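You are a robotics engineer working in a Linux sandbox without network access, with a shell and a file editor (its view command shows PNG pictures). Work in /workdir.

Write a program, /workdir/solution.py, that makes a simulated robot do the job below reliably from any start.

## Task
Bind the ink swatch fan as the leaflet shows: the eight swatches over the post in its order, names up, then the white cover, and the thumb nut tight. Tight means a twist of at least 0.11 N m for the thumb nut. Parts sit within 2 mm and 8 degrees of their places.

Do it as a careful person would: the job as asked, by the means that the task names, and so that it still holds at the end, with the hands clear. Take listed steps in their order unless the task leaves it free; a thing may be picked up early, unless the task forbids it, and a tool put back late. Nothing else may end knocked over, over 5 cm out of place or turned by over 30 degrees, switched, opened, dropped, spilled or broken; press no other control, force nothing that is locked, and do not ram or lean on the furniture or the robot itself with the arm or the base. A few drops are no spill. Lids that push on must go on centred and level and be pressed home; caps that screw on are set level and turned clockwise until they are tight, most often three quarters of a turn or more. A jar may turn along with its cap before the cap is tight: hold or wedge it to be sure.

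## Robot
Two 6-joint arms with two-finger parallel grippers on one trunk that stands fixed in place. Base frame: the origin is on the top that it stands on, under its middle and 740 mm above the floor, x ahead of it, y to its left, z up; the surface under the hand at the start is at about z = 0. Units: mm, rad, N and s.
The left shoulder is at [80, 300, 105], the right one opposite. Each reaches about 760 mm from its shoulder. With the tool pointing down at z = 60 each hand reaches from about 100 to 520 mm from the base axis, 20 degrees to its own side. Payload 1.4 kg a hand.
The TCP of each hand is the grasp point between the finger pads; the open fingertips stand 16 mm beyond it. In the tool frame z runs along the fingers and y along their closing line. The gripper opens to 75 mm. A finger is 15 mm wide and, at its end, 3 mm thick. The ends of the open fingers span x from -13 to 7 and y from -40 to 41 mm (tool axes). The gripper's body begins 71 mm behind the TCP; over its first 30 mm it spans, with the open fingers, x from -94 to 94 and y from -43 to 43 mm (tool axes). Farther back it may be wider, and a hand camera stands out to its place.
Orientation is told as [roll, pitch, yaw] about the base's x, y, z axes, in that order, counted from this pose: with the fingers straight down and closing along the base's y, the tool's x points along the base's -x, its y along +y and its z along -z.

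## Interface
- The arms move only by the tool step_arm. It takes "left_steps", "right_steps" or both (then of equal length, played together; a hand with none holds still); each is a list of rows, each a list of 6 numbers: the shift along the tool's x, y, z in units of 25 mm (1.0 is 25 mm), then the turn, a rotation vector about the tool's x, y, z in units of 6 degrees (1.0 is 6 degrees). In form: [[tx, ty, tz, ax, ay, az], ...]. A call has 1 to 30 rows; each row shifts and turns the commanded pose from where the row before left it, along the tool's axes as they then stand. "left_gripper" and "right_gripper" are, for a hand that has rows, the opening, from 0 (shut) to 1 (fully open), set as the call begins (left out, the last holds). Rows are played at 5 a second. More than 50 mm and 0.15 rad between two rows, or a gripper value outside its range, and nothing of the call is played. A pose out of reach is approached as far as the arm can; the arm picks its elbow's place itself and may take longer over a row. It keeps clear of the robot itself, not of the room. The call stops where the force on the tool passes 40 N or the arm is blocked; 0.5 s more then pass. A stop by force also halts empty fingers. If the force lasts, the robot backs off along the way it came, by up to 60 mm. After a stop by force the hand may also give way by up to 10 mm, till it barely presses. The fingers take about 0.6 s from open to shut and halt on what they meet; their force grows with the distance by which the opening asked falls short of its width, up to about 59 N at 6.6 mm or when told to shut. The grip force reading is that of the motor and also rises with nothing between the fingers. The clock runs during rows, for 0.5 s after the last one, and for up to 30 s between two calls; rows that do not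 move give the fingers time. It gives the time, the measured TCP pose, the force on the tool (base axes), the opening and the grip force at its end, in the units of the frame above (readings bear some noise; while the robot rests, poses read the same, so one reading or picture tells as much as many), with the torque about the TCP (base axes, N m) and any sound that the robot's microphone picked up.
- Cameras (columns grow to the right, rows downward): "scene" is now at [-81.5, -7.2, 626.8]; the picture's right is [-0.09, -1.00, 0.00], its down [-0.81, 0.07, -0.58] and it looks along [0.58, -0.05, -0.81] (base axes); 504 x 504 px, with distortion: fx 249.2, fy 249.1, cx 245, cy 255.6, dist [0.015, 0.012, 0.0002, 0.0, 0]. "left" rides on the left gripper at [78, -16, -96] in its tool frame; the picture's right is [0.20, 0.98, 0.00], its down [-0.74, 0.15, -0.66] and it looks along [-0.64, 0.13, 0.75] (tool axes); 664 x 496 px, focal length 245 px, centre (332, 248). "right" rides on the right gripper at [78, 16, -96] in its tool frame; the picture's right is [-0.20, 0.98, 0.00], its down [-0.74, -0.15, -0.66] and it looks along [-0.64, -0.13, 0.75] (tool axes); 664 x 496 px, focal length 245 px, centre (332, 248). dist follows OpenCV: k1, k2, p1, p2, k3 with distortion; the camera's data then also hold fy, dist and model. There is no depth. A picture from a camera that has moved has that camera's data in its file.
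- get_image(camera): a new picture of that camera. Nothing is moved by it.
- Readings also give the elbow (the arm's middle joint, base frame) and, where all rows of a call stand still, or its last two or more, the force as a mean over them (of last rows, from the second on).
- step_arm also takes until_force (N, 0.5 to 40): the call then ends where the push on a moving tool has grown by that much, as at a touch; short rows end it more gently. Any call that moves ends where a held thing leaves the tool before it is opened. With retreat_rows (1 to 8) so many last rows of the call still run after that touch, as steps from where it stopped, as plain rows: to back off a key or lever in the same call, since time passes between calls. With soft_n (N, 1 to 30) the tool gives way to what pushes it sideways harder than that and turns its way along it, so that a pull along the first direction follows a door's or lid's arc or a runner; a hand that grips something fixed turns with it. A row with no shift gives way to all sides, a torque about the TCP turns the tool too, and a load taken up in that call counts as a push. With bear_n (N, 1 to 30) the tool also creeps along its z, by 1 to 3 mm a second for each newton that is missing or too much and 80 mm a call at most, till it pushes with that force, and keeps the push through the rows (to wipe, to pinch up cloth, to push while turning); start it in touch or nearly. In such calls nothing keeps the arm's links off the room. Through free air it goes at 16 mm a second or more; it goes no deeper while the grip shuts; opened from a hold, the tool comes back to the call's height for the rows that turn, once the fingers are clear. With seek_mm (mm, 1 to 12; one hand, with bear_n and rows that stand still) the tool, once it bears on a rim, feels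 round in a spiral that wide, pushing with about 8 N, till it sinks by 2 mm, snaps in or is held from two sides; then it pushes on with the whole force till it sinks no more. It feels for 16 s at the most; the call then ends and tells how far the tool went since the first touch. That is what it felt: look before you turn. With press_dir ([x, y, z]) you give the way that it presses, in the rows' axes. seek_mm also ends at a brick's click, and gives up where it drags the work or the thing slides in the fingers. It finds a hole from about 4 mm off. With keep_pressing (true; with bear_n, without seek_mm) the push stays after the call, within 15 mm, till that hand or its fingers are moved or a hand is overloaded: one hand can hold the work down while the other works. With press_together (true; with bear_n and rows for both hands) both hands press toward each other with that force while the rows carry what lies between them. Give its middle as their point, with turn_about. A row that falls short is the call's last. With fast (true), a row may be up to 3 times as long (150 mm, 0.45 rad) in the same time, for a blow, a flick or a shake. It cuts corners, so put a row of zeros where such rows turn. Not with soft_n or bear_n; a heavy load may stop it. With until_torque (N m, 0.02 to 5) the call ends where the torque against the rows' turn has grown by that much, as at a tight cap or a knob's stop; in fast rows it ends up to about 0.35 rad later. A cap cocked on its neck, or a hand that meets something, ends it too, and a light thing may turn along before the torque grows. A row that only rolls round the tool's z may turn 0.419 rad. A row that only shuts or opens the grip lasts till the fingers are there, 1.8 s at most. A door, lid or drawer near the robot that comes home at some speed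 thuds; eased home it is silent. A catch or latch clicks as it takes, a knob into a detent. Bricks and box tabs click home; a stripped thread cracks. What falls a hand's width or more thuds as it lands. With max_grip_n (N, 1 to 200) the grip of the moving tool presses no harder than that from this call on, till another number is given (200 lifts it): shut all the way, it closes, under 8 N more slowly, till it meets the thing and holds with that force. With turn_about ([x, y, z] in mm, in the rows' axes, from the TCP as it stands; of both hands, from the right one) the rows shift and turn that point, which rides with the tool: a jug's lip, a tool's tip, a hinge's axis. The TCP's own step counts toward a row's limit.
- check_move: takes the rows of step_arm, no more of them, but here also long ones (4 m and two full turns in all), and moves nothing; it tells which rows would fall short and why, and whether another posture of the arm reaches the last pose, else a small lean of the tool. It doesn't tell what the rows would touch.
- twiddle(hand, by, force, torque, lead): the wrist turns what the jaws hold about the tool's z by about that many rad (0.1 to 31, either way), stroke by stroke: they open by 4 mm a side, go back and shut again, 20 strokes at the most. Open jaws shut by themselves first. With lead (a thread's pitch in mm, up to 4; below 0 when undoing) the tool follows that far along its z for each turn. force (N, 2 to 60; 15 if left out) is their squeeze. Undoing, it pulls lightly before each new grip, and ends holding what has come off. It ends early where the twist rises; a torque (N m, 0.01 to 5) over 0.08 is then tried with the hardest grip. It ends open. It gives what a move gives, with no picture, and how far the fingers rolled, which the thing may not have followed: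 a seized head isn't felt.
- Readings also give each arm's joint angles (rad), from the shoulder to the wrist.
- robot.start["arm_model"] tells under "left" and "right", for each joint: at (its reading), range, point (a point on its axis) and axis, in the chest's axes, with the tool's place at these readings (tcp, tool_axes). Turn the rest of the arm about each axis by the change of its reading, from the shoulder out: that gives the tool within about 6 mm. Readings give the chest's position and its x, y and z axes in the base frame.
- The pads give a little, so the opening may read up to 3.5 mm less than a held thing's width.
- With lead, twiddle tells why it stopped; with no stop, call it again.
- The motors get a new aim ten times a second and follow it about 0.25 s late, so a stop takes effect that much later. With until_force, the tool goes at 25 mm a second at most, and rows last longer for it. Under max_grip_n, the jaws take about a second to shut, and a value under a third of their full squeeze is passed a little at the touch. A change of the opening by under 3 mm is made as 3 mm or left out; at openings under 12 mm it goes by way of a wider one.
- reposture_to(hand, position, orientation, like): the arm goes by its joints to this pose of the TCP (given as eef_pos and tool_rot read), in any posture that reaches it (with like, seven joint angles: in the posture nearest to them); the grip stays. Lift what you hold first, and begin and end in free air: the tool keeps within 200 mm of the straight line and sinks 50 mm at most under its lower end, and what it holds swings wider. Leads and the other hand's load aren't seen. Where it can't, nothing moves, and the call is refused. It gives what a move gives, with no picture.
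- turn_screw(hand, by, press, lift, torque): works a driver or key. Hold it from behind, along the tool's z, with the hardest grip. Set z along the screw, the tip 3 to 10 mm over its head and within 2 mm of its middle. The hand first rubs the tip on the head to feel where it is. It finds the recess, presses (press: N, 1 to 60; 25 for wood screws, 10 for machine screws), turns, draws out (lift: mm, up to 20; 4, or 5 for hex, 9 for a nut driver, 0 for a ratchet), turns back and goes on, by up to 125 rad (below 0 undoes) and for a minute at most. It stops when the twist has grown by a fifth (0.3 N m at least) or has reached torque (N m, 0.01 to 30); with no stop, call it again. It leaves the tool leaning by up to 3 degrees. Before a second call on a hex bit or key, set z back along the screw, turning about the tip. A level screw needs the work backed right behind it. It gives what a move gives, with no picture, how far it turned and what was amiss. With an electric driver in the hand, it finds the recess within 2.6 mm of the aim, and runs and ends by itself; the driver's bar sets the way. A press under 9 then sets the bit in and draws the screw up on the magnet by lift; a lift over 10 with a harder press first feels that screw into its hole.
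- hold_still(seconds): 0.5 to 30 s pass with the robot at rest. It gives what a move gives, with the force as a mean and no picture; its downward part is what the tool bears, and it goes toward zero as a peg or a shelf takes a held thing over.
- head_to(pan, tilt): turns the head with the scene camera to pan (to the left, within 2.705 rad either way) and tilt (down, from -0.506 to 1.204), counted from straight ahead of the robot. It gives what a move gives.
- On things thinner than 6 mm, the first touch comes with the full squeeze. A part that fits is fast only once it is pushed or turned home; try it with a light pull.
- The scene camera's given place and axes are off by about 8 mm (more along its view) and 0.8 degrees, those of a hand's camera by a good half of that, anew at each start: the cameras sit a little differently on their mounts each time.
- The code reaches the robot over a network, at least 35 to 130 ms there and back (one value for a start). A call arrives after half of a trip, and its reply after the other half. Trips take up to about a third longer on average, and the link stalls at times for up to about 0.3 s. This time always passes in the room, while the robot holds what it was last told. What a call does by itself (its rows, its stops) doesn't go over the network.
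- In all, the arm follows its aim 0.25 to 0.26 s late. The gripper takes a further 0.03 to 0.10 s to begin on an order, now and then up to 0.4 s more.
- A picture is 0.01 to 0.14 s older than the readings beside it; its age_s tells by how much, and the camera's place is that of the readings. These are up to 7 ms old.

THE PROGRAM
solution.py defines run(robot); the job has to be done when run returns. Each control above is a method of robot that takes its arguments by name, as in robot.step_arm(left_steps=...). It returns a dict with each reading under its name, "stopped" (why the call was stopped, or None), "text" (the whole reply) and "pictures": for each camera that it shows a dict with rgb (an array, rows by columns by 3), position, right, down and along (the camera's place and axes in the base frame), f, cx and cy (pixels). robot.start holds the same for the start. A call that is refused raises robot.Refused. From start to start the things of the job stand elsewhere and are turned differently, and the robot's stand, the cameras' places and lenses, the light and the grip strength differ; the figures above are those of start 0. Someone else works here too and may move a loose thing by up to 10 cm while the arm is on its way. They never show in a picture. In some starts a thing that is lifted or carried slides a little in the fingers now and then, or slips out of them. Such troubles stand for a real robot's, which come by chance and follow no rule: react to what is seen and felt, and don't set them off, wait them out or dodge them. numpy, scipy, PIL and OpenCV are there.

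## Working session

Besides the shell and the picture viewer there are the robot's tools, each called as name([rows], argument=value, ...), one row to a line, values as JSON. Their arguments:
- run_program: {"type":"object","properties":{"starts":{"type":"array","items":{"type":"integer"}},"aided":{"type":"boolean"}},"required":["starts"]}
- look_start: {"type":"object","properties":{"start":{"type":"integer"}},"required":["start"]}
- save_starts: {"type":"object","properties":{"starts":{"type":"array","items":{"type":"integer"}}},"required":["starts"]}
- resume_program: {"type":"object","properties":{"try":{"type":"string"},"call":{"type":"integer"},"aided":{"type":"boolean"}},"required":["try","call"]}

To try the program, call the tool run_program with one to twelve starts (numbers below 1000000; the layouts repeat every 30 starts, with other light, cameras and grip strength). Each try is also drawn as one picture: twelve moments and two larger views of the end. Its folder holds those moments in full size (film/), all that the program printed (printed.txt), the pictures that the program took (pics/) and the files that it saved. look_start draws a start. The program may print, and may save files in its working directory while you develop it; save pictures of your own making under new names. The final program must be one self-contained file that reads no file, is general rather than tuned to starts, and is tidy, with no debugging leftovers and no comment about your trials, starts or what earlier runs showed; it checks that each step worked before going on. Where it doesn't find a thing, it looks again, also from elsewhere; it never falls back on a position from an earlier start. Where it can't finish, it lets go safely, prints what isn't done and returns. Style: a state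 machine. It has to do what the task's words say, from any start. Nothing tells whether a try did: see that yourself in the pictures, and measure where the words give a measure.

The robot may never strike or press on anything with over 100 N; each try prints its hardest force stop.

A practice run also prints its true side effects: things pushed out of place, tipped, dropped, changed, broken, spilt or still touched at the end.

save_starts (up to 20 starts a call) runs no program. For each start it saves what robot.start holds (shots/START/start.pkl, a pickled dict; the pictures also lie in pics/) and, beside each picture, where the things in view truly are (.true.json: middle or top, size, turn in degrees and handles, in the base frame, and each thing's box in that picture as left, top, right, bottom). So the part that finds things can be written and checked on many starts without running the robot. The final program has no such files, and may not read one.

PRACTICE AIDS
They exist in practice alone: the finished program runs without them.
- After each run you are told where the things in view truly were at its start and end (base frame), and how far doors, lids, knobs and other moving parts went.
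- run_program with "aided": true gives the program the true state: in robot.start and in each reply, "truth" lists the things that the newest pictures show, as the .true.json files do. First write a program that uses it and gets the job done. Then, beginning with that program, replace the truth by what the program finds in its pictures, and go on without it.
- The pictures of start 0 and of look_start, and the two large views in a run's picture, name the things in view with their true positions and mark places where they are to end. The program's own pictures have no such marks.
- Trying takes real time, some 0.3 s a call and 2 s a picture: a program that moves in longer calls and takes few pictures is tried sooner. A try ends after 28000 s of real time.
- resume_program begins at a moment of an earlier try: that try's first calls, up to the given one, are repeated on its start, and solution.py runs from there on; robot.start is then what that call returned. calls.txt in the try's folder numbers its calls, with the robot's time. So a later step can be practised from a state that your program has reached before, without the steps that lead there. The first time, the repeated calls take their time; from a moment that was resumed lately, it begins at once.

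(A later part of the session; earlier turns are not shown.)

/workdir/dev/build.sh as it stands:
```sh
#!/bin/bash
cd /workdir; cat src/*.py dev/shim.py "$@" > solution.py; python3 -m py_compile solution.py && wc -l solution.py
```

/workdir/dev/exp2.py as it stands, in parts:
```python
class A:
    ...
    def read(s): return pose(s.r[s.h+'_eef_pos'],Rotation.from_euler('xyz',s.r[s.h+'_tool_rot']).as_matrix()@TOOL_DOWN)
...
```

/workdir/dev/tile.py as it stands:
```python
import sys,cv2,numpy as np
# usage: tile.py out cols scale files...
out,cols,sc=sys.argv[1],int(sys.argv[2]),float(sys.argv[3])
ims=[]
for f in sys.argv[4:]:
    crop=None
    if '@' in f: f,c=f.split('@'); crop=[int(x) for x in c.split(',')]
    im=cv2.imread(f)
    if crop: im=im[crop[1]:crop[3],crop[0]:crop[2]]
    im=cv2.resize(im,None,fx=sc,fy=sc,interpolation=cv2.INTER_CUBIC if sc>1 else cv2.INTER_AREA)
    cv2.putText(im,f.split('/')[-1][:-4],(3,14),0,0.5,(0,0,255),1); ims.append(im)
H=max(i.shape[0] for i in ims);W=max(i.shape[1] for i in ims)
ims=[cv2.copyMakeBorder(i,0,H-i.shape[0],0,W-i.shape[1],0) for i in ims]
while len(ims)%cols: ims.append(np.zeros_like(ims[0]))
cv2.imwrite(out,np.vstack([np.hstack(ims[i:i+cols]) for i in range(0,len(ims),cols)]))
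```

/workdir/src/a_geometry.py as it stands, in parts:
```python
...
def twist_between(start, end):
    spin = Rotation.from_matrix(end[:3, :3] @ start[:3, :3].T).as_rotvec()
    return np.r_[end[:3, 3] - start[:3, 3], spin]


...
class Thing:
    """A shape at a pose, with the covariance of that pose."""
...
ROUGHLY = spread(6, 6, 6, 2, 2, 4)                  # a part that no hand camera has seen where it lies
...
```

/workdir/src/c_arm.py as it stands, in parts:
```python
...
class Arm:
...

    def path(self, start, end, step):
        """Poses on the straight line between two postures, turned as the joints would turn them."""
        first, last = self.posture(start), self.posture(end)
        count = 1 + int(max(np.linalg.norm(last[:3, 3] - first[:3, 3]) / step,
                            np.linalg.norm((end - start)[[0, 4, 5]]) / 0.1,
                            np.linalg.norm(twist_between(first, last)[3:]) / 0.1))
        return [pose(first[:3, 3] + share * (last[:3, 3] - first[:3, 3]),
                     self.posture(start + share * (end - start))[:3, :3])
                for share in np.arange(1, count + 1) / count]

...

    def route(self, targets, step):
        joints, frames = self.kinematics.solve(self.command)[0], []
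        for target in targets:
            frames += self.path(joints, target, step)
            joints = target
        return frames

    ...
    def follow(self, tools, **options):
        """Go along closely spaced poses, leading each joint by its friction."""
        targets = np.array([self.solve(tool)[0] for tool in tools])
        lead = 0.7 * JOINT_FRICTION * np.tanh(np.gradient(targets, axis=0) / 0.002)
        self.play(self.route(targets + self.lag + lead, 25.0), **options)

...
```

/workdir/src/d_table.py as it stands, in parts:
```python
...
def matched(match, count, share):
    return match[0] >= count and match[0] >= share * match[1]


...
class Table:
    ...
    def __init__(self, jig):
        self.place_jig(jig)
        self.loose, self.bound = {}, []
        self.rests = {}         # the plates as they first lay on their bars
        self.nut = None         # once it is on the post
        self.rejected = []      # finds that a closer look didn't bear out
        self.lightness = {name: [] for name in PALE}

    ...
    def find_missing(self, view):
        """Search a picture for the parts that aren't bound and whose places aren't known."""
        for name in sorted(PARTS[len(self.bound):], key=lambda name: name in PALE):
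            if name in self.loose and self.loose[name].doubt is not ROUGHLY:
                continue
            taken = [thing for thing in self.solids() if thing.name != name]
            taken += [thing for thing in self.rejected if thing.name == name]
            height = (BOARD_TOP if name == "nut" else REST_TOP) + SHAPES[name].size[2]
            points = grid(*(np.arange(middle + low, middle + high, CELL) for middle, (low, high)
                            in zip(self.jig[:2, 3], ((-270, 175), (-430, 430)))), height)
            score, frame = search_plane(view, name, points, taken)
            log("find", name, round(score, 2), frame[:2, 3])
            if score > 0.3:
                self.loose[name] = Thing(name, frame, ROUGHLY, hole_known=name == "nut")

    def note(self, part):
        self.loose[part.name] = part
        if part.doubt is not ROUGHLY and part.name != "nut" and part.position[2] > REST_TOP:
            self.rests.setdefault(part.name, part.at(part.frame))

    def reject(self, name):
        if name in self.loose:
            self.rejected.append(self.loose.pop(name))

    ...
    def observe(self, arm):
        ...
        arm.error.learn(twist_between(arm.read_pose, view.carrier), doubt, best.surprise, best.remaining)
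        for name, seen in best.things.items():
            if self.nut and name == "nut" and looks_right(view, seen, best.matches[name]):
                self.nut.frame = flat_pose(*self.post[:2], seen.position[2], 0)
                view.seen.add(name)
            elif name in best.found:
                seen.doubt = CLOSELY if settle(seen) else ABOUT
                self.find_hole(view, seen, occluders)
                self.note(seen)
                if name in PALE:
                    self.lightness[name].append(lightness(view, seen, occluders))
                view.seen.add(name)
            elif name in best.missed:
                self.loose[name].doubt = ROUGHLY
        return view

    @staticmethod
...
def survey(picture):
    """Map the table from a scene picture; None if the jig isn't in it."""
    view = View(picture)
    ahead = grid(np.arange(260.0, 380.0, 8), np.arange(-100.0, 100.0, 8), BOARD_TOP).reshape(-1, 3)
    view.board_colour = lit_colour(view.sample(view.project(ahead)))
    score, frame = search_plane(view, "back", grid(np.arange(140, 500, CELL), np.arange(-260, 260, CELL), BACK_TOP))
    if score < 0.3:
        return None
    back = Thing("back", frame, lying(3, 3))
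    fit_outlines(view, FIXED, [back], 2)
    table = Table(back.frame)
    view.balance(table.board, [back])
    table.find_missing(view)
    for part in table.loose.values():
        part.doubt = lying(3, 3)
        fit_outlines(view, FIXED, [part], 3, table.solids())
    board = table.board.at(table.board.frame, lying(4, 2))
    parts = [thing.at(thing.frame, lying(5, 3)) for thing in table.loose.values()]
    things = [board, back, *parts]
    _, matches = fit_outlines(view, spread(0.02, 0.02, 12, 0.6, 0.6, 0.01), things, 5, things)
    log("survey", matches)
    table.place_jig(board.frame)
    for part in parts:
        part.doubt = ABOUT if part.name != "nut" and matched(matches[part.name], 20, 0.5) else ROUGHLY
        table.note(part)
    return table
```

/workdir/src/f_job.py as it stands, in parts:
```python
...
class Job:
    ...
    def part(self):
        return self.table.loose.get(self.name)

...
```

View /workdir/view/t.png

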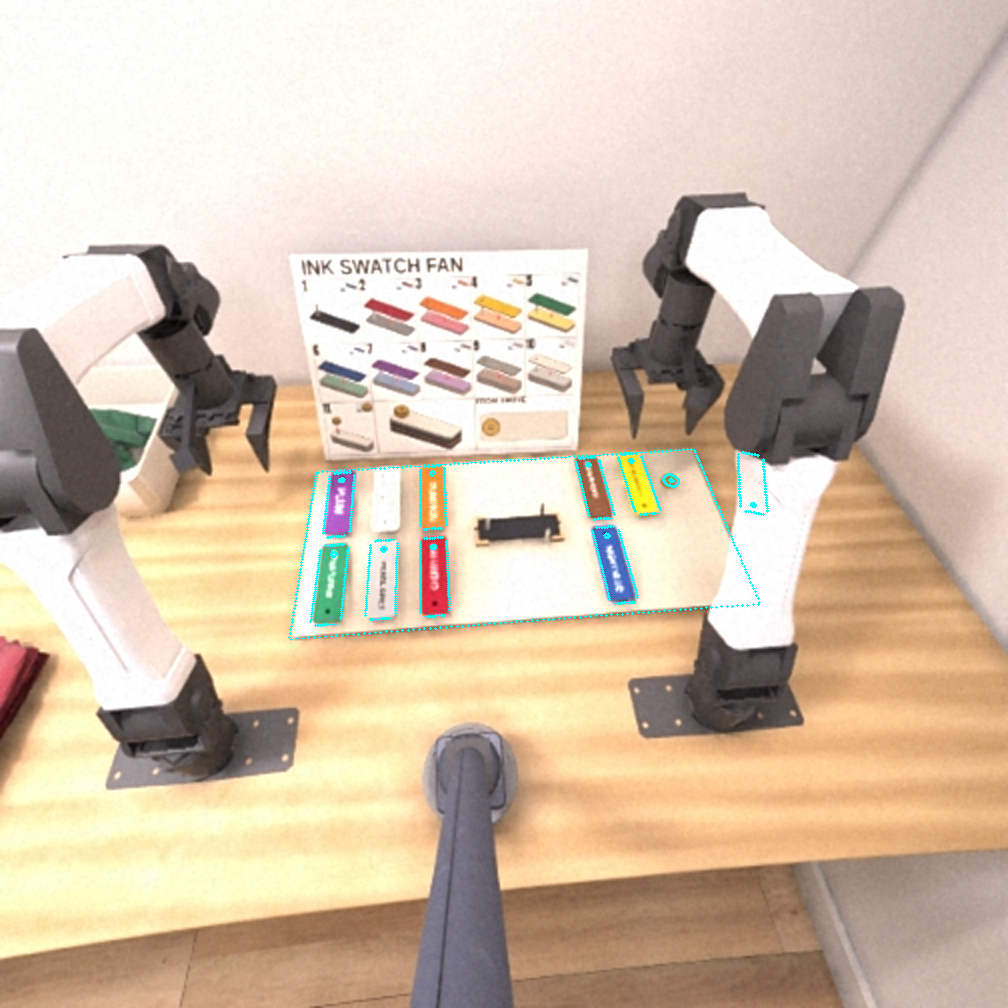

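```bash
cd /workdir; python3 - <<'E'
p='src/d_table.py'; s=open(p).read()
s=s.replace("matched(matches[part.name], 20, 0.5) else ROUGHLY","matched(matches[part.name], 20, 0.8) else ROUGHLY")
s=s.replace("""            if score > 0.3:
                self.loose[name] = Thing(name, frame, ROUGHLY, hole_known=name == "nut")
""","""            if score > self.scores.get(name, 0.3):
                self.scores[name] = score
                self.loose[name] = Thing(name, frame, ROUGHLY, hole_known=name == "nut")
""")
s=s.replace("""        self.rejected = []      # finds that a closer look didn't bear out
""","""        self.scores = {}        # of the finds that await a closer look
        self.rejected = []      # finds that a closer look didn't bear out
""")
s=s.replace("""    def reject(self, name):
        if name in self.loose:""","""    def reject(self, name):
        self.scores.pop(name, None)
        if name in self.loose:""")
s=s.replace("""                self.loose[name].doubt = ROUGHLY
        return view""","""                self.loose[name].doubt = ROUGHLY
                self.scores.pop(name, None)
        return view""")
s=s.replace("""                self.note(seen)
""","""                self.note(seen)
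                self.scores.pop(name, None)
""")
open(p,'w').write(s)
p='src/c_arm.py'; s=open(p).read()
s=s.replace("""np.linalg.norm((end - start)[[0, 4, 5]]) / 0.1,
                            np.linalg.norm(twist_between(first, last)[3:]) / 0.1))""","""np.linalg.norm((end - start)[[0, 4, 5]]) / spin,
                            np.linalg.norm(twist_between(first, last)[3:]) / spin))""")
s=s.replace("def path(self, start, end, step):","def path(self, start, end, step, spin):")
s=s.replace("def route(self, targets, step):","def route(self, targets, step, spin=0.1):")
s=s.replace("self.path(joints, target, step)","self.path(joints, target, step, spin)")
s=s.replace("self.route(targets + self.lag + lead, 25.0)","self.route(targets + self.lag + lead, 25.0, 0.14)")
open(p,'w').write(s)
E
dev/build.sh
```

```text
1743 solution.py
```

run_program(starts=[0,6,15,1])

```text
start 0: the program ran to its end; ended at 297 s after 137 calls; force stops 0; side effects: none; picture: runs/015_start0/film.png
truly, at the start (base frame, mm): red swatch middle [252.0, 35.0, 20.0], turned 0.0 degrees; orange swatch middle [388.0, 35.0, 20.0], turned -180.0 degrees; yellow swatch middle [388.0, -285.0, 20.0], turned 0.0 degrees; green swatch middle [252.0, 175.0, 20.0], turned 0.0 degrees; blue swatch middle [252.0, -215.0, 20.0], turned -180.0 degrees; purple swatch middle [388.0, 175.0, 20.0], turned -180.0 degrees; brown swatch middle [388.0, -215.0, 20.0], turned 0.0 degrees; grey swatch middle [252.0, 105.0, 20.0], turned -180.0 degrees; fan front cover middle [388.0, 105.0, 21.0], turned 0.0 degrees; thumb nut middle [389.0, -337.0, 17.0], turned 173.0 degrees; fan back cover middle [320.0, -90.0, 32.0], turned -90.0 degrees; beige project board middle [320.0, -90.0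, 23.0], turned -90.0 degrees; green t-shirt middle [521.0, 598.0, 34.0], its own corners (two of the hem, then the upper outer ends) [[489.0, 587.0, 13.0], [515.0, 580.0, 5.0], [579.0, 512.0, 5.0], [494.0, 698.0, 6.0]], the middle of its top edge [565.0, 615.0, 6.0], 21% lying open; shirt basket middle [520.0, 600.0, 43.0], turned -90.0 degrees; leaflet middle [578.0, -1.0, 133.0], turned -91.0 degrees; folded red t-shirt middle [95.0, 605.0, 31.0], turned -89.0 degrees
truly, at the end (base frame, mm): red swatch middle [320.0, -91.0, 21.0], turned -89.0 degrees; orange swatch middle [320.0, -90.0, 23.0], turned -90.0 degrees; yellow swatch middle [388.0, -285.0, 20.0], turned 0.0 degrees; green swatch middle [252.0, 175.0, 20.0], turned 0.0 degrees; blue swatch middle [252.0, -215.0, 20.0], turned 180.0 degrees; purple swatch middle [388.0, 175.0, 20.0], turned 180.0 degrees; brown swatch middle [388.0, -215.0, 20.0], turned 0.0 degrees; grey swatch middle [252.0, 105.0, 20.0], turned 180.0 degrees; fan front cover middle [388.0, 105.0, 21.0], turned 0.0 degrees; thumb nut middle [389.0, -337.0, 17.0], turned 173.0 degrees; folded red t-shirt middle [95.0, 605.0, 31.0], turned -89.0 degrees; folded red t-shirt middle [105.0, 609.0, 10.0], turned -91.0 degrees; green t-shirt middle [521.0, 598.0, 34.0], its own corners (two of the hem, then the upper outer ends) [[489.0, 587.0, 13.0], [515.0, 580.0, 5.0], [579.0, 512.0, 5.0], [494.0, 698.0, 6.0]], the middle of its top edge [565.0, 615.0, 6.0], 21% lying open; shirt basket middle [520.0, 600.0, 43.0], turned -90.0 degrees; fan back cover middle [320.0, -90.0, 32.0], turned -90.0 degrees; beige project board middle [320.0, -90.0, 23.0], turned -90.0 degrees
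pick: the hand doesn't get to the orange part
pick: the hand doesn't get to the orange part
pick: the hand doesn't get to the orange part
Not done: these parts are not on the post: yellow, green, blue, purple, brown, grey, cover, nut
real 365 cpu 87

start 6: the program ran to its end; ended at 810 s after 426 calls; force stops 0; side effects: none; picture: runs/015_start6/film.png
truly, at the start (base frame, mm): red swatch middle [302.0, 135.0, 20.0], turned 0.0 degrees; orange swatch middle [438.0, 135.0, 20.0], turned -180.0 degrees; yellow swatch middle [438.0, -185.0, 20.0], turned 0.0 degrees; green swatch middle [302.0, 275.0, 20.0], turned 0.0 degrees; blue swatch middle [302.0, -115.0, 20.0], turned -180.0 degrees; purple swatch middle [438.0, 275.0, 20.0], turned -180.0 degrees; brown swatch middle [438.0, -115.0, 20.0], turned 0.0 degrees; grey swatch middle [302.0, 205.0, 20.0], turned -180.0 degrees; fan front cover middle [438.0, 205.0, 21.0], turned 0.0 degrees; thumb nut middle [301.0, -27.0, 17.0], turned 52.0 degrees; fan back cover middle [370.0, 10.0, 32.0], turned -90.0 degrees; beige project board middle [370.0, 10.0, 23.0], turned -90.0 degrees; leaflet middle [633.0, 37.0, 133.0], turned -90.0 degrees; green t-shirt middle [571.0, 698.0, 34.0], its own corners (two of the hem, then the upper outer ends) [[539.0, 687.0, 13.0], [565.0, 680.0, 5.0], [629.0, 612.0, 5.0], [544.0, 798.0, 6.0]], the middle of its top edge [615.0, 715.0, 6.0], 21% lying open
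truly, at the end (base frame, mm): red swatch middle [370.0, 11.0, 21.0], turned -90.0 degrees; yellow swatch middle [370.0, 11.0, 25.0], turned -90.0 degrees; purple swatch middle [370.0, 11.0, 31.0], turned -90.0 degrees; fan front cover middle [369.0, 11.0, 37.0], turned -90.0 degrees; thumb nut middle [370.0, 55.0, 45.0], turned -23.0 degrees; folded red t-shirt middle [145.0, 705.0, 31.0], turned -89.0 degrees; folded red t-shirt middle [155.0, 709.0, 10.0], turned -91.0 degrees
The fan is bound and its nut is tight.
real 1313 cpu 29

start 15: the program ran to its end; ended at 290 s after 180 calls; force stops 0; side effects: none; picture: runs/015_start15/film.png
truly, at the start (base frame, mm): red swatch middle [252.0, 185.0, 20.0], turned 0.0 degrees; orange swatch middle [388.0, 185.0, 20.0], turned 180.0 degrees; yellow swatch middle [388.0, -135.0, 20.0], turned 0.0 degrees; green swatch middle [252.0, 325.0, 20.0], turned 0.0 degrees; blue swatch middle [252.0, -65.0, 20.0], turned 180.0 degrees; purple swatch middle [388.0, 325.0, 20.0], turned 180.0 degrees; brown swatch middle [388.0, -65.0, 20.0], turned 0.0 degrees; grey swatch middle [252.0, 255.0, 20.0], turned 180.0 degrees; fan front cover middle [388.0, 255.0, 21.0], turned 0.0 degrees; thumb nut middle [468.0, -182.0, 11.0], turned -52.0 degrees; fan back cover middle [320.0, 60.0, 32.0], turned -90.0 degrees; beige project board middle [320.0, 60.0, 23.0], turned -90.0 degrees; leaflet middle [580.0, 60.0, 133.0], turned -90.0 degrees
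truly, at the end (base frame, mm): red swatch middle [320.0, 59.0, 21.0], turned -90.0 degrees; orange swatch middle [321.0, 59.0, 23.0], turned -90.0 degrees; yellow swatch middle [320.0, 59.0, 25.0], turned -90.0 degrees; green swatch middle [252.0, 325.0, 20.0], turned 0.0 degrees; blue swatch middle [252.0, -65.0, 20.0], turned 180.0 degrees; purple swatch middle [388.0, 325.0, 20.0], turned 180.0 degrees; brown swatch middle [388.0, -65.0, 20.0], turned 0.0 degrees; grey swatch middle [252.0, 255.0, 20.0], turned 180.0 degrees; fan front cover middle [388.0, 255.0, 21.0], turned 0.0 degrees; thumb nut middle [468.0, -182.0, 11.0], turned -53.0 degrees; fan back cover middle [320.0, 60.0, 32.0], turned -90.0 degrees; beige project board middle [320.0, 60.0, 23.0], turned -90.0 degrees; green t-shirt middle [521.0, 748.0, 34.0], its own corners (two of the hem, then the upper outer ends) [[489.0, 737.0, 13.0], [515.0, 730.0, 5.0], [579.0, 662.0, 5.0], [494.0, 848.0, 6.0]], the middle of its top edge [565.0, 765.0, 6.0], 21% lying open
pick: the hand doesn't get to the green part
pick: the hand doesn't get to the green part
pick: the hand doesn't get to the green part
pick: the hand doesn't get to the green part
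pick: the hand doesn't get to the green part
pick: the hand doesn't get to the green part
Not done: these parts are not on the post: green, blue, purple, brown, grey, cover, nut
real 339 cpu 18

start 1: the program ran to its end; ended at 484 s after 201 calls; force stops 0; side effects: none; picture: runs/015_start1/film.png
truly, at the start (base frame, mm): red swatch middle [202.0, 85.0, 20.0], turned 0.0 degrees; orange swatch middle [338.0, 85.0, 20.0], turned -180.0 degrees; yellow swatch middle [338.0, -235.0, 20.0], turned 0.0 degrees; green swatch middle [202.0, 225.0, 20.0], turned 0.0 degrees; blue swatch middle [202.0, -165.0, 20.0], turned -180.0 degrees; purple swatch middle [338.0, 225.0, 20.0], turned -180.0 degrees; brown swatch middle [338.0, -165.0, 20.0], turned 0.0 degrees; grey swatch middle [202.0, 155.0, 20.0], turned -180.0 degrees; fan front cover middle [338.0, 155.0, 21.0], turned 0.0 degrees; thumb nut middle [315.0, -317.0, 17.0], turned -15.0 degrees; leaflet middle [522.0, -28.0, 133.0], turned -90.0 degrees; fan back cover middle [270.0, -40.0, 32.0], turned -90.0 degrees; beige project board middle [270.0, -40.0, 23.0], turned -90.0 degrees; green t-shirt middle [471.0, 648.0, 34.0], its own corners (two of the hem, then the upper outer ends) [[439.0, 637.0, 13.0], [465.0, 630.0, 5.0], [529.0, 562.0, 5.0], [444.0, 748.0, 6.0]], the middle of its top edge [515.0, 665.0, 6.0], 21% lying open; shirt basket middle [470.0, 650.0, 43.0], turned -90.0 degrees
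truly, at the end (base frame, mm): red swatch middle [270.0, -40.0, 21.0], turned -91.0 degrees; orange swatch middle [269.0, -40.0, 23.0], turned -91.0 degrees; yellow swatch middle [182.0, -42.0, 11.0], turned -45.0 degrees; green swatch middle [202.0, 225.0, 20.0], turned 0.0 degrees; blue swatch middle [202.0, -165.0, 20.0], turned 180.0 degrees; purple swatch middle [338.0, 225.0, 20.0], turned 180.0 degrees; brown swatch middle [338.0, -165.0, 20.0], turned 0.0 degrees; grey swatch middle [202.0, 155.0, 20.0], turned 180.0 degrees; fan front cover middle [338.0, 155.0, 21.0], turned 0.0 degrees; thumb nut middle [315.0, -317.0, 17.0], turned -15.0 degrees; folded red t-shirt middle [45.0, 655.0, 31.0], turned -89.0 degrees; folded red t-shirt middle [55.0, 659.0, 10.0], turned -91.0 degrees; green t-shirt middle [471.0, 648.0, 34.0], its own corners (two of the hem, then the upper outer ends) [[439.0, 637.0, 13.0], [465.0, 630.0, 5.0], [529.0, 562.0, 5.0], [444.0, 748.0, 6.0]], the middle of its top edge [515.0, 665.0, 6.0], 21% lying open; shirt basket middle [470.0, 650.0, 43.0], turned -90.0 degrees; fan back cover middle [270.0, -40.0, 32.0], turned -90.0 degrees; beige project board middle [270.0, -40.0, 23.0], turned -90.0 degrees
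Not done: these parts are not on the post: yellow, green, blue, purple, brown, grey, cover, nut
real 467 cpu 20
```

```bash
cd /workdir; cat runs/015_start0/log.txt | tr -s ' ' | cut -c1-230
```

```text
[0 0s] STATE survey 
[1 2s] TEXT head_to []
[4 7s] find red 0.69 [250.42 38.05]
[4 7s] find orange 0.24 [384.42 38.05]
[4 7s] find yellow 0.48 [ 380.42 -277.95]
[4 7s] find green 0.75 [252.42 178.05]
[4 7s] find blue 0.76 [ 246.42 -207.95]
[4 7s] find purple 0.74 [388.42 176.05]
[4 7s] find brown 0.73 [ 382.42 -209.95]
[4 7s] find nut 0.72 [ 378.42 -327.95]
[4 7s] find grey 0.3 [ 112.42 -417.95]
[4 7s] find cover 0.18 [ 136.42 -383.95]
[4 7s] survey {'board': (273, 288), 'back': (91, 96), 'red': (93, 96), 'yellow': (95, 96), 'green': (96, 96), 'blue': (88, 96), 'purple': (94, 96), 'brown': (96, 96), 'nut': (51, 62), 'grey': (43, 96)}
[4 7s] STATE calibrate red
[6 14s] see r [-2.4 0.3 2.6 -1.2 6.2 -1.3] n2 [534 587] boa92/100 blo90/106 bac80/96 yel96/96 blu91/91 bro35/48 nut50/50 {'yellow': np.float32(-1.33), 'blue': np.float32(1.69), 'brown': 0.0}
[6 14s] find orange 0.3 [385.82 36.47]
[6 14s] find grey 0.36 [477.82 16.47]
[6 14s] find cover 0.18 [ 209.82 -129.53]
[8 19s] see r [-1.1 -3. 0.1 -0.3 0.6 -0. ] n1 [561 608] boa83/92 blo103/107 bac81/96 yel93/96 blu57/59 bro87/96 nut57/62 {'brown': np.float32(-0.9)}
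[8 19s] find orange 0.54 [385.82 36.47]
[8 19s] find grey 0.49 [483.82 70.47]
[8 19s] find cover 0.29 [491.82 -27.53]
[10 25s] see l [-2.9 -1.2 1.2 -2.9 -2. -1.3] n2 [626 699] boa69/73 blo83/122 bac80/96 red66/66 yel71/71 gre34/34 pur78/80 bro81/92 ora64/65 {'red': np.float32(-1.33), 'green': np.float32(-0.97), 'purple': np.float32(0.04), 'orange
[10 25s] find grey 0.58 [389.82 106.47]
[10 25s] find cover 0.32 [481.82 86.47]
[13 33s] see l [-3. -2.7 -0.4 -0.1 0.2 -0. ] n1 [613 638] boa116/117 blo42/48 bac20/28 red106/110 gre53/53 blu55/55 pur96/96 ora77/77 gre48/54 {'purple': np.float32(0.81), 'grey': np.float32(-0.48)}
[13 33s] find cover 0.43 [253.82 112.47]
[13 33s] STATE locate red
[13 33s] STATE plan red
[13 33s] plan red left -15 40.0 None
[13 33s] STATE pick red
[15 38s] see l [-3.7 -0.1 0.4 0.3 0.3 -0.1] n1 [618 703] boa99/100 blo22/60 bac51/64 red100/110 yel28/29 gre88/92 bro94/97 gre34/44 ora102/107 
[17 40s] see l [ 0.5 0.3 -0.1 0. 0. -0. ] n1 [522 602] boa77/88 blo27/60 bac54/62 red108/110 yel24/24 gre85/89 bro80/83 gre6/25 ora61/61 
[19 44s] grip 1 37.4 20.2 [-0.9 0.1 0.6 0.1 0.2 0.1]
[21 46s] see l [-0.4 0.1 -0.6 0. -0.2 -0. ] n1 [575 624] boa107/108 blo48/73 bac71/79 yel29/29 gre104/108 bro94/97 gre27/31 ora46/50 cov49/49 ((98, 110), 0.48) {'cover': np.float32(0.13)}
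[21 46s] in hand [-39.92 0.05 23.69]
[21 46s] STATE thread red
[23 52s] see l [ 0.5 2.2 -0.2 -0.1 -0.2 -0.1] n1 [346 379] boa66/70 blo55/62 bac27/32 yel63/65 blu42/42 bro43/55 ora50/53 ((91, 110), 0.47) 
[26 58s] see l [ 0.8 1. 0.7 0. -0. -0.1] n1 [351 404] boa85/85 blo44/62 bac24/26 yel61/67 blu37/37 bro21/25 nut39/62 ora40/40 ((86, 110), 0.49) 
[26 58s] touch [ 0.66 1.38 -4.33] aim [0. 0. 0.] 0.1 [-0.9, 1.0, 1.1] [-37.15 0.15 29.64]
[26 58s] STATE lower red
[28 61s] see l [ 0.6 0.4 -0.5 0.1 0. -0. ] n2 [325 409] boa70/76 blo47/58 bac9/14 yel49/65 blu42/42 bro49/55 nut22/62 ora37/37 ((93, 110), 0.44) 
[28 61s] lowered [ 0.96 -0.84] [ 1. -0.9 4.5 1. 0.2 0. ] [1.5, -1.8, 2.9]
[30 64s] STATE confirm red
[31 64s] see l [-0.7 -0.1 -0.3 0.1 -0.1 0.1] n2 [487 624] boa91/95 blo92/122 bac46/96 yel80/82 blu53/62 bro55/68 nut33/62 ora37/37 
[31 64s] accept {'red': (98, 110)} 0.6301891207695007 9.171409942609898e-07 [ 0.01 -1.14 0.01] [-0. -0. 0.48]
[31 64s] bound [ 0. -1.1 2. 0. 0. 0.5]
[31 64s] STATE locate orange
[31 64s] STATE plan orange
[31 64s] plan orange right -15 0 (array([237.82, -85.05, 12. ]), 90)
[31 64s] STATE pick orange
[34 76s] see r [ 6.2 -13.5 -5.8 -0.8 -0. 0.1] n2 [537 570] boa45/46 blo68/77 red74/78 yel28/28 pur70/75 bro56/56 gre104/110 ora92/93 cov0/7 
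[36 80s] see r [ 0.9 -1. 0.5 -0. -0. -0. ] n1 [513 548] boa43/43 blo58/68 red64/69 yel20/20 pur79/82 bro48/48 gre94/100 ora93/103 cov14/15 
[38 82s] see r [ 0.4 -0.3 -0.1 0. 0. 0. ] n1 [503 549] boa41/42 blo56/67 red58/68 yel20/20 pur78/82 bro47/48 gre91/97 ora97/110 cov15/15 
[40 85s] see r [ 0. -0.3 0.1 -0.1 -0. -0. ] n1 [497 548] boa42/42 blo58/67 red59/68 yel19/20 pur78/82 bro45/46 gre82/99 ora100/110 cov14/14 
[42 87s] see r [ 0.2 -0. -0.2 0. 0. -0. ] n1 [500 545] boa41/42 blo58/66 red58/67 yel19/20 pur77/81 bro47/47 gre88/97 ora98/110 cov14/15 
[43 90s] PRINT pick: the hand doesn't get to the orange part
[43 90s] STATE recover orange
[45 92s] STATE locate orange
[45 92s] STATE plan orange
[45 92s] plan orange right -15 0 (array([237.82, -85.05, 12. ]), 90)
[45 92s] STATE pick orange
[47 95s] see r [-0.7 0.4 -1.1 -0. -0. 0.1] n1 [566 598] boa49/49 blo68/77 red73/77 yel27/27 pur84/86 bro54/54 gre87/104 ora110/110 cov14/14 
[49 97s] see r [ 1. -1.1 0.5 -0.1 0. -0.1] n1 [505 553] boa41/42 blo58/69 red61/70 yel20/20 pur80/82 bro48/48 gre83/99 ora99/108 cov15/15 
[51 100s] see r [ 0.3 -0.3 0.1 -0. -0.1 -0. ] n1 [495 543] boa41/42 blo56/65 red56/66 yel19/19 pur79/83 bro46/46 gre86/97 ora98/110 cov14/15 
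[53 102s] see r [ 0. -0.1 -0. -0. 0. -0. ] n1 [494 545] boa39/42 blo53/66 red60/67 yel19/20 pur79/82 bro46/46 gre87/97 ora96/110 cov15/15 
[55 105s] see r [-0.2 -0.1 -0. -0. -0. -0. ] n1 [507 553] boa41/42 blo59/68 red60/68 yel19/20 pur81/83 bro48/48 gre83/99 ora101/110 cov15/15 
[56 107s] PRINT pick: the hand doesn't get to the orange part
[56 107s] STATE recover orange
[58 110s] STATE locate orange
[58 110s] STATE plan orange
[58 110s] plan orange right -15 0 (array([237.82, -85.05, 12. ]), 90)
[58 110s] STATE pick orange
[60 113s] see r [-0.2 -0.3 -1.3 -0.1 0.1 -0. ] n1 [569 599] boa48/48 blo68/77 red76/77 yel27/27 pur83/87 bro54/54 gre89/105 ora110/110 cov14/14 
[62 115s] see r [ 0.8 -0.8 0.6 0. -0.1 -0. ] n1 [503 546] boa42/42 blo55/66 red58/67 yel20/20 pur81/83 bro46/46 gre88/97 ora98/110 cov15/15 
[64 117s] see r [ 0.5 0.1 0.3 0. -0. 0. ] n1 [493 543] boa37/42 blo61/70 red61/70 yel21/22 pur78/81 bro47/48 gre93/99 ora80/96 cov15/15 
[66 120s] see r [-0.2 -0.2 -0. -0. -0. -0.1] n1 [498 547] boa39/42 blo54/66 red58/67 yel19/20 pur80/82 bro48/48 gre90/97 ora96/110 cov14/15 
[68 122s] see r [-0. -0.2 0. -0. 0. 0. ] n1 [497 544] boa39/42 blo55/66 red60/67 yel19/19 pur79/82 bro45/46 gre90/97 ora95/110 cov15/15 
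[69 125s] PRINT pick: the hand doesn't get to the orange part
[69 125s] STATE recover orange
[71 127s] STATE locate orange
[71 127s] STATE plan orange
[71 127s] plan orange right -15 0 (array([237.82, -85.05, 12. ]), 90)
[71 127s] STATE pick orange
[73 130s] see r [-0.4 -0. -1.5 -0. 0.1 0. ] n1 [565 601] boa49/49 blo66/77 red73/78 yel28/28 pur82/87 bro54/54 gre89/104 ora110/110 cov14/14 
[75 132s] see r [ 0.7 -0.6 0.9 0. 0. -0.1] n1 [511 556] boa39/42 blo60/70 red62/69 yel22/22 pur80/82 bro48/48 gre88/98 ora98/110 cov14/15 
[77 135s] see r [ 0.2 -0.4 0.1 0.1 -0. 0.1] n1 [511 550] boa42/43 blo55/66 red60/68 yel20/20 pur81/83 bro46/46 gre91/100 ora102/110 cov14/14 
[79 137s] see r [-0. 0. -0. -0. -0.1 0. ] n1 [504 553] boa41/43 blo58/68 red58/68 yel19/20 pur81/83 bro48/48 gre84/99 ora101/110 cov14/14 
[81 141s] grip 3 37.4 21.8 [ 0.8 0.4 -4.1 -0.2 -0.3 -0.1]
[83 142s] see r [-1. 0.8 -1.2 -0.1 -0. 0.1] n1 [458 495] boa48/49 blo68/77 red73/77 yel28/28 pur80/85 bro54/54 gre92/110 cov15/15 ((93, 110), 0.44) 
[83 142s] in hand [-2.15 -0.04 8.42]
[83 142s] STATE lay_out orange
[85 149s] see r [ 2.4 -9.7 0.5 -0.9 1. -0. ] n2 [203 229] boa46/49 blo53/74 red70/72 blu31/31 cov3/3 ((97, 110), 0.34) 
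[89 153s] see r [-1.9 0.4 -0.7 -0.1 0.1 0.2] n1 [472 513] boa66/66 blo76/78 red76/85 gre69/69 pur10/16 bro16/16 gre9/10 cov47/68 ora103/105 
[89 153s] laid True [ 3. -5. 0. 0. 0. -0.5]
[89 153s] STATE locate orange
[89 153s] STATE plan orange
[89 153s] plan orange left -15 40.0 None
[89 153s] STATE pick orange
[92 164s] see l [-1.2 -1.1 -0.5 -0.2 0.1 -0. ] n1 [340 360] boa42/42 blo60/62 red54/66 blu75/80 ora109/110 
[94 166s] see l [-0.1 0.3 0.1 0. -0.1 0. ] n1 [278 293] boa34/34 blo59/62 red44/56 blu31/31 ora110/110 
[96 170s] grip 1 37.1 22.8 [-0.6 0.7 1.7 -0.3 -0.2 0.1]
[98 172s] see l [-0.9 -0.5 -0.3 0.1 0.1 -0.1] n1 [209 221] boa45/45 blo60/62 red59/69 blu45/45 ((103, 110), 0.33) 
[98 172s] in hand [-39.45 -0.13 28.02]
[98 172s] STATE thread orange
[100 175s] see l [ 1.2 0.6 0.5 -0. -0. 0. ] n1 [264 290] boa67/67 blo48/62 red28/38 yel66/67 blu31/31 bro24/25 ((101, 110), 0.4) 
[104 183s] see l [ 0.1 0.3 0.2 0. -0. 0.1] n1 [261 293] boa63/63 blo50/62 red21/28 yel50/50 blu40/40 bro37/50 ((99, 110), 0.39) 
[104 183s] touch [-0.52 -0.31 -7.06] aim [0. 0. 0.] 0.2 [-2.5, 3.3, -0.3] [-39.33 -0.05 28.23]
[104 183s] STATE lower orange
[106 185s] see l [ 0.3 0.1 -0.4 -0. -0. -0.1] n1 [186 216] boa54/54 blo52/77 red0/0 blu36/36 bro44/49 ((97, 110), 0.36) 
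[106 185s] lowered [-0.11 -0.09] [-0. -0.1 0.8 0.1 0.1 0.1] [-1.7, 2.7, 3.6]
[108 188s] STATE confirm orange
[109 188s] see l [-0.4 -0.5 -0.5 0.1 -0. -0.1] n2 [336 461] boa59/61 blo53/94 red43/110 yel77/78 blu50/52 bro54/66 
[109 188s] accept {'orange': (94, 110)} 0.498516708612442 5.5527547374367714e-05 [ 0.3 -0.79 0.01] [-0. -0. 0.16]
[109 188s] bound [ 0.3 -0.8 4. 0. 0. 0.2]
[109 188s] STATE locate yellow
[109 188s] STATE plan yellow
[109 188s] plan yellow right 0 0 (array([227.82, -84.99, 12. ]), 120)
[109 188s] STATE pick yellow
[112 197s] see r [ 2.1 0.7 -0.9 2. -2. 1.2] n1 [317 375] boa60/61 blo6/32 ora5/12 yel98/104 blu6/15 bro86/89 nut56/62 
[113 199s] STATE locate yellow
[113 199s] STATE plan yellow
[113 199s] STATE locate yellow
[115 207s] see r [-0.4 -0.4 -2.4 0.2 -0.6 -0.2] n1 [358 430] boa83/83 blo13/35 ora18/25 blu7/20 bro86/95 nut53/62 yel98/110 
[115 207s] STATE plan yellow
[115 207s] STATE locate yellow
[117 216s] see r [ 0.3 -0.3 -0.2 0.1 -0.1 0.1] n1 [364 423] boa82/82 blo12/33 ora18/24 blu7/16 bro94/96 nut53/62 yel98/110 
[117 216s] STATE plan yellow
[117 216s] STATE locate yellow
[119 224s] see r [-0.5 -0. 0. 0. -0. 0. ] n1 [368 426] boa82/84 blo11/32 ora19/24 blu8/16 bro96/98 nut54/62 yel98/110 
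[119 224s] STATE plan yellow
[119 224s] STATE locate yellow
[121 233s] see r [ 0.3 0.2 -0.1 0. -0. -0. ] n1 [363 428] boa82/82 blo12/35 ora19/25 blu8/20 bro93/94 nut51/62 yel98/110 
[121 233s] STATE plan yellow
[121 233s] STATE locate yellow
[123 241s] see r [-0.3 -0.2 -0.3 0. 0. 0. ] n1 [357 427] boa83/84 blo9/33 ora19/25 blu7/16 bro95/97 nut48/62 yel96/110 
[123 241s] STATE plan yellow
[123 241s] STATE locate yellow
[125 250s] see r [ 0.1 -0.6 0.1 -0. 0. 0. ] n1 [358 423] boa82/82 blo11/33 ora18/24 blu7/16 bro94/96 nut48/62 yel98/110 
[125 250s] STATE plan yellow
[125 250s] STATE locate yellow
[127 258s] see r [ 0.1 0.2 -0. 0. -0. -0. ] n1 [367 427] boa83/83 blo10/34 ora19/25 blu7/18 bro94/95 nut56/62 yel98/110 
[127 258s] STATE plan yellow
[127 258s] STATE locate yellow
[129 267s] see r [-0.4 0.2 -0.1 0. -0. 0. ] n1 [361 427] boa83/83 blo9/34 ora19/25 blu7/17 bro95/96 nut52/62 yel96/110 
[129 267s] STATE plan yellow
[129 267s] STATE locate yellow
[131 276s] see r [ 0.1 -0. -0.1 0. 0. 0. ] n1 [365 427] boa82/83 blo11/34 ora19/26 blu7/17 bro93/95 nut55/62 yel98/110 
[131 276s] STATE plan yellow
[131 276s] STATE locate yellow
[133 284s] see r [ 0.2 -0.1 0.2 0. -0.1 -0. ] n1 [362 426] boa84/84 blo8/33 ora18/24 blu7/16 bro95/97 nut52/62 yel98/110 
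[133 284s] STATE plan yellow
[133 284s] STATE locate yellow
[135 293s] see r [-0.2 -0.2 -0.1 -0. -0. 0. ] n1 [368 426] boa83/83 blo12/34 ora19/25 blu7/16 bro93/96 nut56/62 yel98/110 
[135 293s] STATE plan yellow
[135 293s] STATE give_up yellow
[136 294s] STATE finish yellow
[137 297s] STATE report yellow
[137 297s] PRINT Not done: these parts are not on the post: yellow, green, blue, purple, brown, grey, cover, nut
```

```bash
cd /workdir; python3 dev/tile.py view/t.png 2 0.6 runs/015_start0/o/{006,008,112,115}.jpg; grep -v STATE runs/015_start15/log.txt | tr -s ' ' | cut -c1-170 | sed -n '12,75p'
```

```text
[4 7s] survey {'board': (256, 263), 'back': (90, 96), 'red': (96, 96), 'orange': (96, 96), 'yellow': (96, 96), 'green': (95, 96), 'blue': (96, 96), 'purple': (94, 96), 'b
[6 15s] see r [16.8 0.6 1.6 -0.1 -2.4 2.3] n2 [533 574] boa79/79 blo44/60 bac28/48 red51/51 ora18/18 yel70/70 gre14/14 blu86/86 bro86/91 gre32/32 cov25/25 {'yellow': np.f
[6 15s] find nut 0.06 [ 459.71 -352.53]
[8 19s] see r [ 0.8 0.5 -0.8 -0.3 0. 0.4] n1 [734 778] boa48/48 blo106/122 bac86/96 red25/25 ora66/68 yel98/104 blu48/49 pur77/77 bro101/110 cov79/79 
[8 19s] find nut 0.59 [ 473.71 -178.53]
[10 24s] see l [12.7 1. 2.1 0.9 0.9 2.1] n2 [485 504] boa61/61 blo50/56 bac22/34 red28/28 ora73/73 gre44/44 pur86/87 gre36/36 cov85/85 {'red': np.float32(-1.29), 'orange'
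[10 24s] find nut 0.08 [507.71 63.47]
[13 32s] see l [ 2.4 2.3 -0.4 0.7 0. 0.2] n1 [970 997] boa91/91 blo75/86 bac64/76 red106/106 ora110/110 yel73/73 gre97/97 blu43/43 pur53/53 bro88/88 gre103/104 cov67/70 
[13 32s] find nut 0.09 [ 441.71 -110.53]
[13 32s] plan red left 0 40.0 None
[15 36s] see l [ 1.9 1.7 -0.3 -0. 0. 0.2] n1 [489 506] boa80/80 blo56/60 bac54/63 red108/110 ora23/23 gre88/90 bro40/40 gre40/40 
[17 38s] see l [ 0.2 0.1 0. 0.1 0. -0. ] n1 [420 434] boa73/73 blo54/60 bac53/60 red110/110 gre82/82 bro12/12 gre36/37 
[19 42s] grip 1 37.4 21.6 [ 1.2 -0.2 -0.2 0.3 -0.2 0.4]
[21 43s] see l [-0.1 -0.7 -0.3 0. -0.1 -0.3] n1 [403 421] boa81/81 blo60/68 bac69/77 ora0/0 gre100/102 bro45/45 gre48/48 ((101, 110), 0.53) 
[21 43s] in hand [-39.13 -0.03 12.03]
[23 49s] see l [2.8 1.8 0.4 0.4 0.1 0.2] n1 [264 281] boa68/68 blo53/62 bac14/22 ora97/97 blu25/25 bro7/7 ((96, 110), 0.39) 
[26 54s] see l [0.6 0.4 0.1 0.1 0.1 0.1] n1 [219 236] boa61/61 blo46/59 bac12/16 ora87/87 blu13/13 ((99, 110), 0.37) 
[26 54s] touch [-0.49 -0.48 -7.94] aim [0. 0. 0.] 0.3 [-0.5, 0.2, 1.7] [-38.94 -0.06 11.93]
[28 57s] see l [ 0. 0.2 -0.2 0. -0. -0.1] n1 [191 213] boa55/55 blo61/77 bac6/12 ora69/69 ((93, 110), 0.34) 
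[28 57s] lowered [-0.06 -0.81] [-0. -0.8 4.7 0.2 0.2 0. ] [1.4, -1.1, 3.2]
[31 60s] see l [ 0.2 -1.1 -0.3 -0. -0. -0.1] n1 [364 439] boa59/59 blo80/122 bac63/96 ora96/96 blu33/33 bro33/33 
[31 60s] accept {'red': (97, 110)} 0.6421799063682556 4.755650300641845e-12 [ 0.09 -1.13 0.01] [-0. -0. 0.02]
[31 60s] bound [ 0.1 -1.1 2. 0. 0. 0. ]
[31 60s] plan orange left 0 0 (array([243.71, 58.89, 12. ]), -135)
[33 66s] see l [ 0.8 -2.1 0.9 -0.4 -0.2 0.1] n1 [500 516] boa57/57 blo33/40 red45/53 ora109/110 gre19/19 pur110/110 gre44/44 cov83/83 
[35 68s] see l [ 0.1 -0.1 0.2 -0. -0. 0. ] n1 [460 475] boa50/50 blo36/39 red40/46 ora110/110 pur106/110 gre43/43 cov75/77 
[37 72s] grip 1 37.1 23.5 [-0.3 -0.2 -1.9 0.3 0.1 0.3]
[39 73s] see l [ 0.1 -1.5 -0.8 0. -0.1 -0.2] n1 [395 409] boa55/55 blo35/42 red44/51 gre21/21 pur110/110 gre46/46 cov84/84 ((96, 110), 0.49) 
[39 73s] in hand [-0.35 0.06 9.95]
[42 81s] see l [ 2.5 2.4 -1.4 0.5 -0. 0. ] n1 [311 342] boa22/22 blo52/72 red85/96 yel32/32 blu53/53 bro67/67 ((91, 110), 0.43) 
[46 86s] see l [-0.4 0.9 -0.4 -0. -0.1 0. ] n1 [528 579] boa54/54 blo66/76 red60/97 yel95/95 blu58/58 bro87/89 ora108/110 
[46 86s] laid True [1.5 1.6 0. 0. 0. 0.3]
[46 86s] plan orange left 0 40.0 None
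[49 95s] see l [ 1.1 3.2 -1.7 0.5 -0.2 0.1] n1 [383 399] boa25/25 blo64/74 red30/35 blu93/93 bro61/62 ora110/110 
[51 98s] see l [ 0.3 0.4 -0. -0.1 0. -0. ] n1 [343 351] boa20/20 blo46/48 red22/25 blu90/91 bro57/57 ora108/110 
[53 102s] grip 1 37.4 22.7 [-0.2 -0.2 0.9 -0.2 0. 0.2]
[55 103s] see l [-1.1 -0.7 -0.6 0. -0.1 -0.2] n1 [288 299] boa34/34 blo55/64 red38/39 blu98/98 bro63/64 ((109, 110), 0.45) 
[55 103s] in hand [-40.53 -0.07 15.22]
[58 112s] see l [ 0.2 -0.8 1.3 -0. -0.2 -0. ] n1 [187 204] boa73/73 blo50/62 red20/23 blu27/27 bro17/19 ((105, 110), 0.31) 
[61 117s] see l [0.1 0.2 0.1 0. 0. 0. ] n1 [143 156] boa67/67 blo47/59 red13/14 blu16/16 ((97, 110), 0.31) 
[61 117s] touch [ 0.84 0.23 -6.29] aim [0. 0. 0.] 0.2 [-0.3, 0.3, 0.9] [-40.4 -0.04 15.15]
[63 119s] see l [-0.1 0.3 0. -0.1 -0. 0. ] n1 [119 134] boa58/58 blo61/76 red0/0 ((104, 110), 0.28) 
[63 119s] lowered [ 0.91 -0.2 ] [ 0.9 -0.2 1.4 0. 0.1 0. ] [-0.1, 0.4, 2.1]
[66 122s] see l [-0.3 -2. -0.5 0.2 -0.1 -0.3] n2 [271 341] boa65/65 blo85/118 red73/110 blu27/27 bro21/21 
[66 122s] accept {'orange': (103, 110)} 0.5082360506057739 3.279046359239146e-05 [ 1.18 -0.75 0.01] [-0. -0. -0.05]
[66 122s] bound [ 1.2 -0.8 4. 0. 0. -0.1]
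[66 122s] plan yellow right 0 0 (array([243.71, 58.89, 12. ]), 135)
[69 132s] see r [ 2.6 -1. 0.8 0.1 -0.4 0.1] n1 [300 319] boa52/53 blo17/19 yel107/110 bro92/93 nut32/44 
[71 134s] see r [ 0.1 -0.1 -0.1 -0. -0.1 0.1] n1 [247 262] boa46/46 yel105/110 bro83/85 nut13/21 
[73 138s] grip 1 37.1 22.3 [-0.8 0.6 -0.4 -0.1 0.1 -0.2]
[75 140s] see r [-0.4 1.1 -0.6 -0.1 0.1 0.1] n1 [174 177] boa53/53 blo19/22 bro102/102 ((96, 110), 0.44) 
[75 140s] in hand [-0.98 0.08 11.61]
[77 146s] see r [ 3.2 -3.2 -2.9 -1.1 -0.9 -0.2] n2 [170 189] boa44/44 blo59/67 ora54/65 blu13/13 ((91, 110), 0.27) 
[81 150s] see r [ 0.2 1.1 -0.8 -0.2 -0.1 0. ] n1 [383 411] boa58/58 blo59/70 ora64/75 blu56/57 bro38/41 yel108/110 
[81 150s] laid True [ 2. -0.4 0. 0. 0. -0.4]
[81 150s] plan yellow left 0 40.0 None
[84 163s] see l [ 1.4 1.3 -0.2 0.2 0.1 0.2] n1 [356 361] boa59/60 blo41/43 ora11/11 blu19/19 gre49/50 cov67/68 yel110/110 
[86 165s] see l [ 0.5 0.2 -0.3 0.1 -0.1 0.1] n1 [240 243] boa47/47 blo29/32 blu15/15 gre11/11 cov28/28 yel110/110 
[88 169s] grip 1 37.4 22.4 [-0.4 -1.2 1. -0.2 -0.2 0.3]
[90 170s] see l [-0.3 -0.7 -0.4 0. 0. -0.1] n1 [288 291] boa64/64 blo55/56 ora20/21 blu29/29 gre50/51 cov70/70 ((105, 110), 0.26) 
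[90 170s] in hand [-39.28 0.07 15.55]
[92 175s] see l [-0.4 0.4 1.1 -0.1 -0.2 0. ] n1 [195 213] boa75/75 blo46/62 ora22/23 blu28/28 bro24/25 ((104, 110), 0.26) 
[95 181s] see l [ 0.5 -0.1 0.1 0. 0.1 0. ] n1 [144 159] boa67/67 blo45/60 ora14/14 blu18/18 ((104, 110), 0.26) 
[95 181s] touch [ 0.05 -0.49 -5.75] aim [0. 0. 0.] 0.1 [-0.1, 0.1, 0.4] [-39.06 0.07 15.3 ]
```

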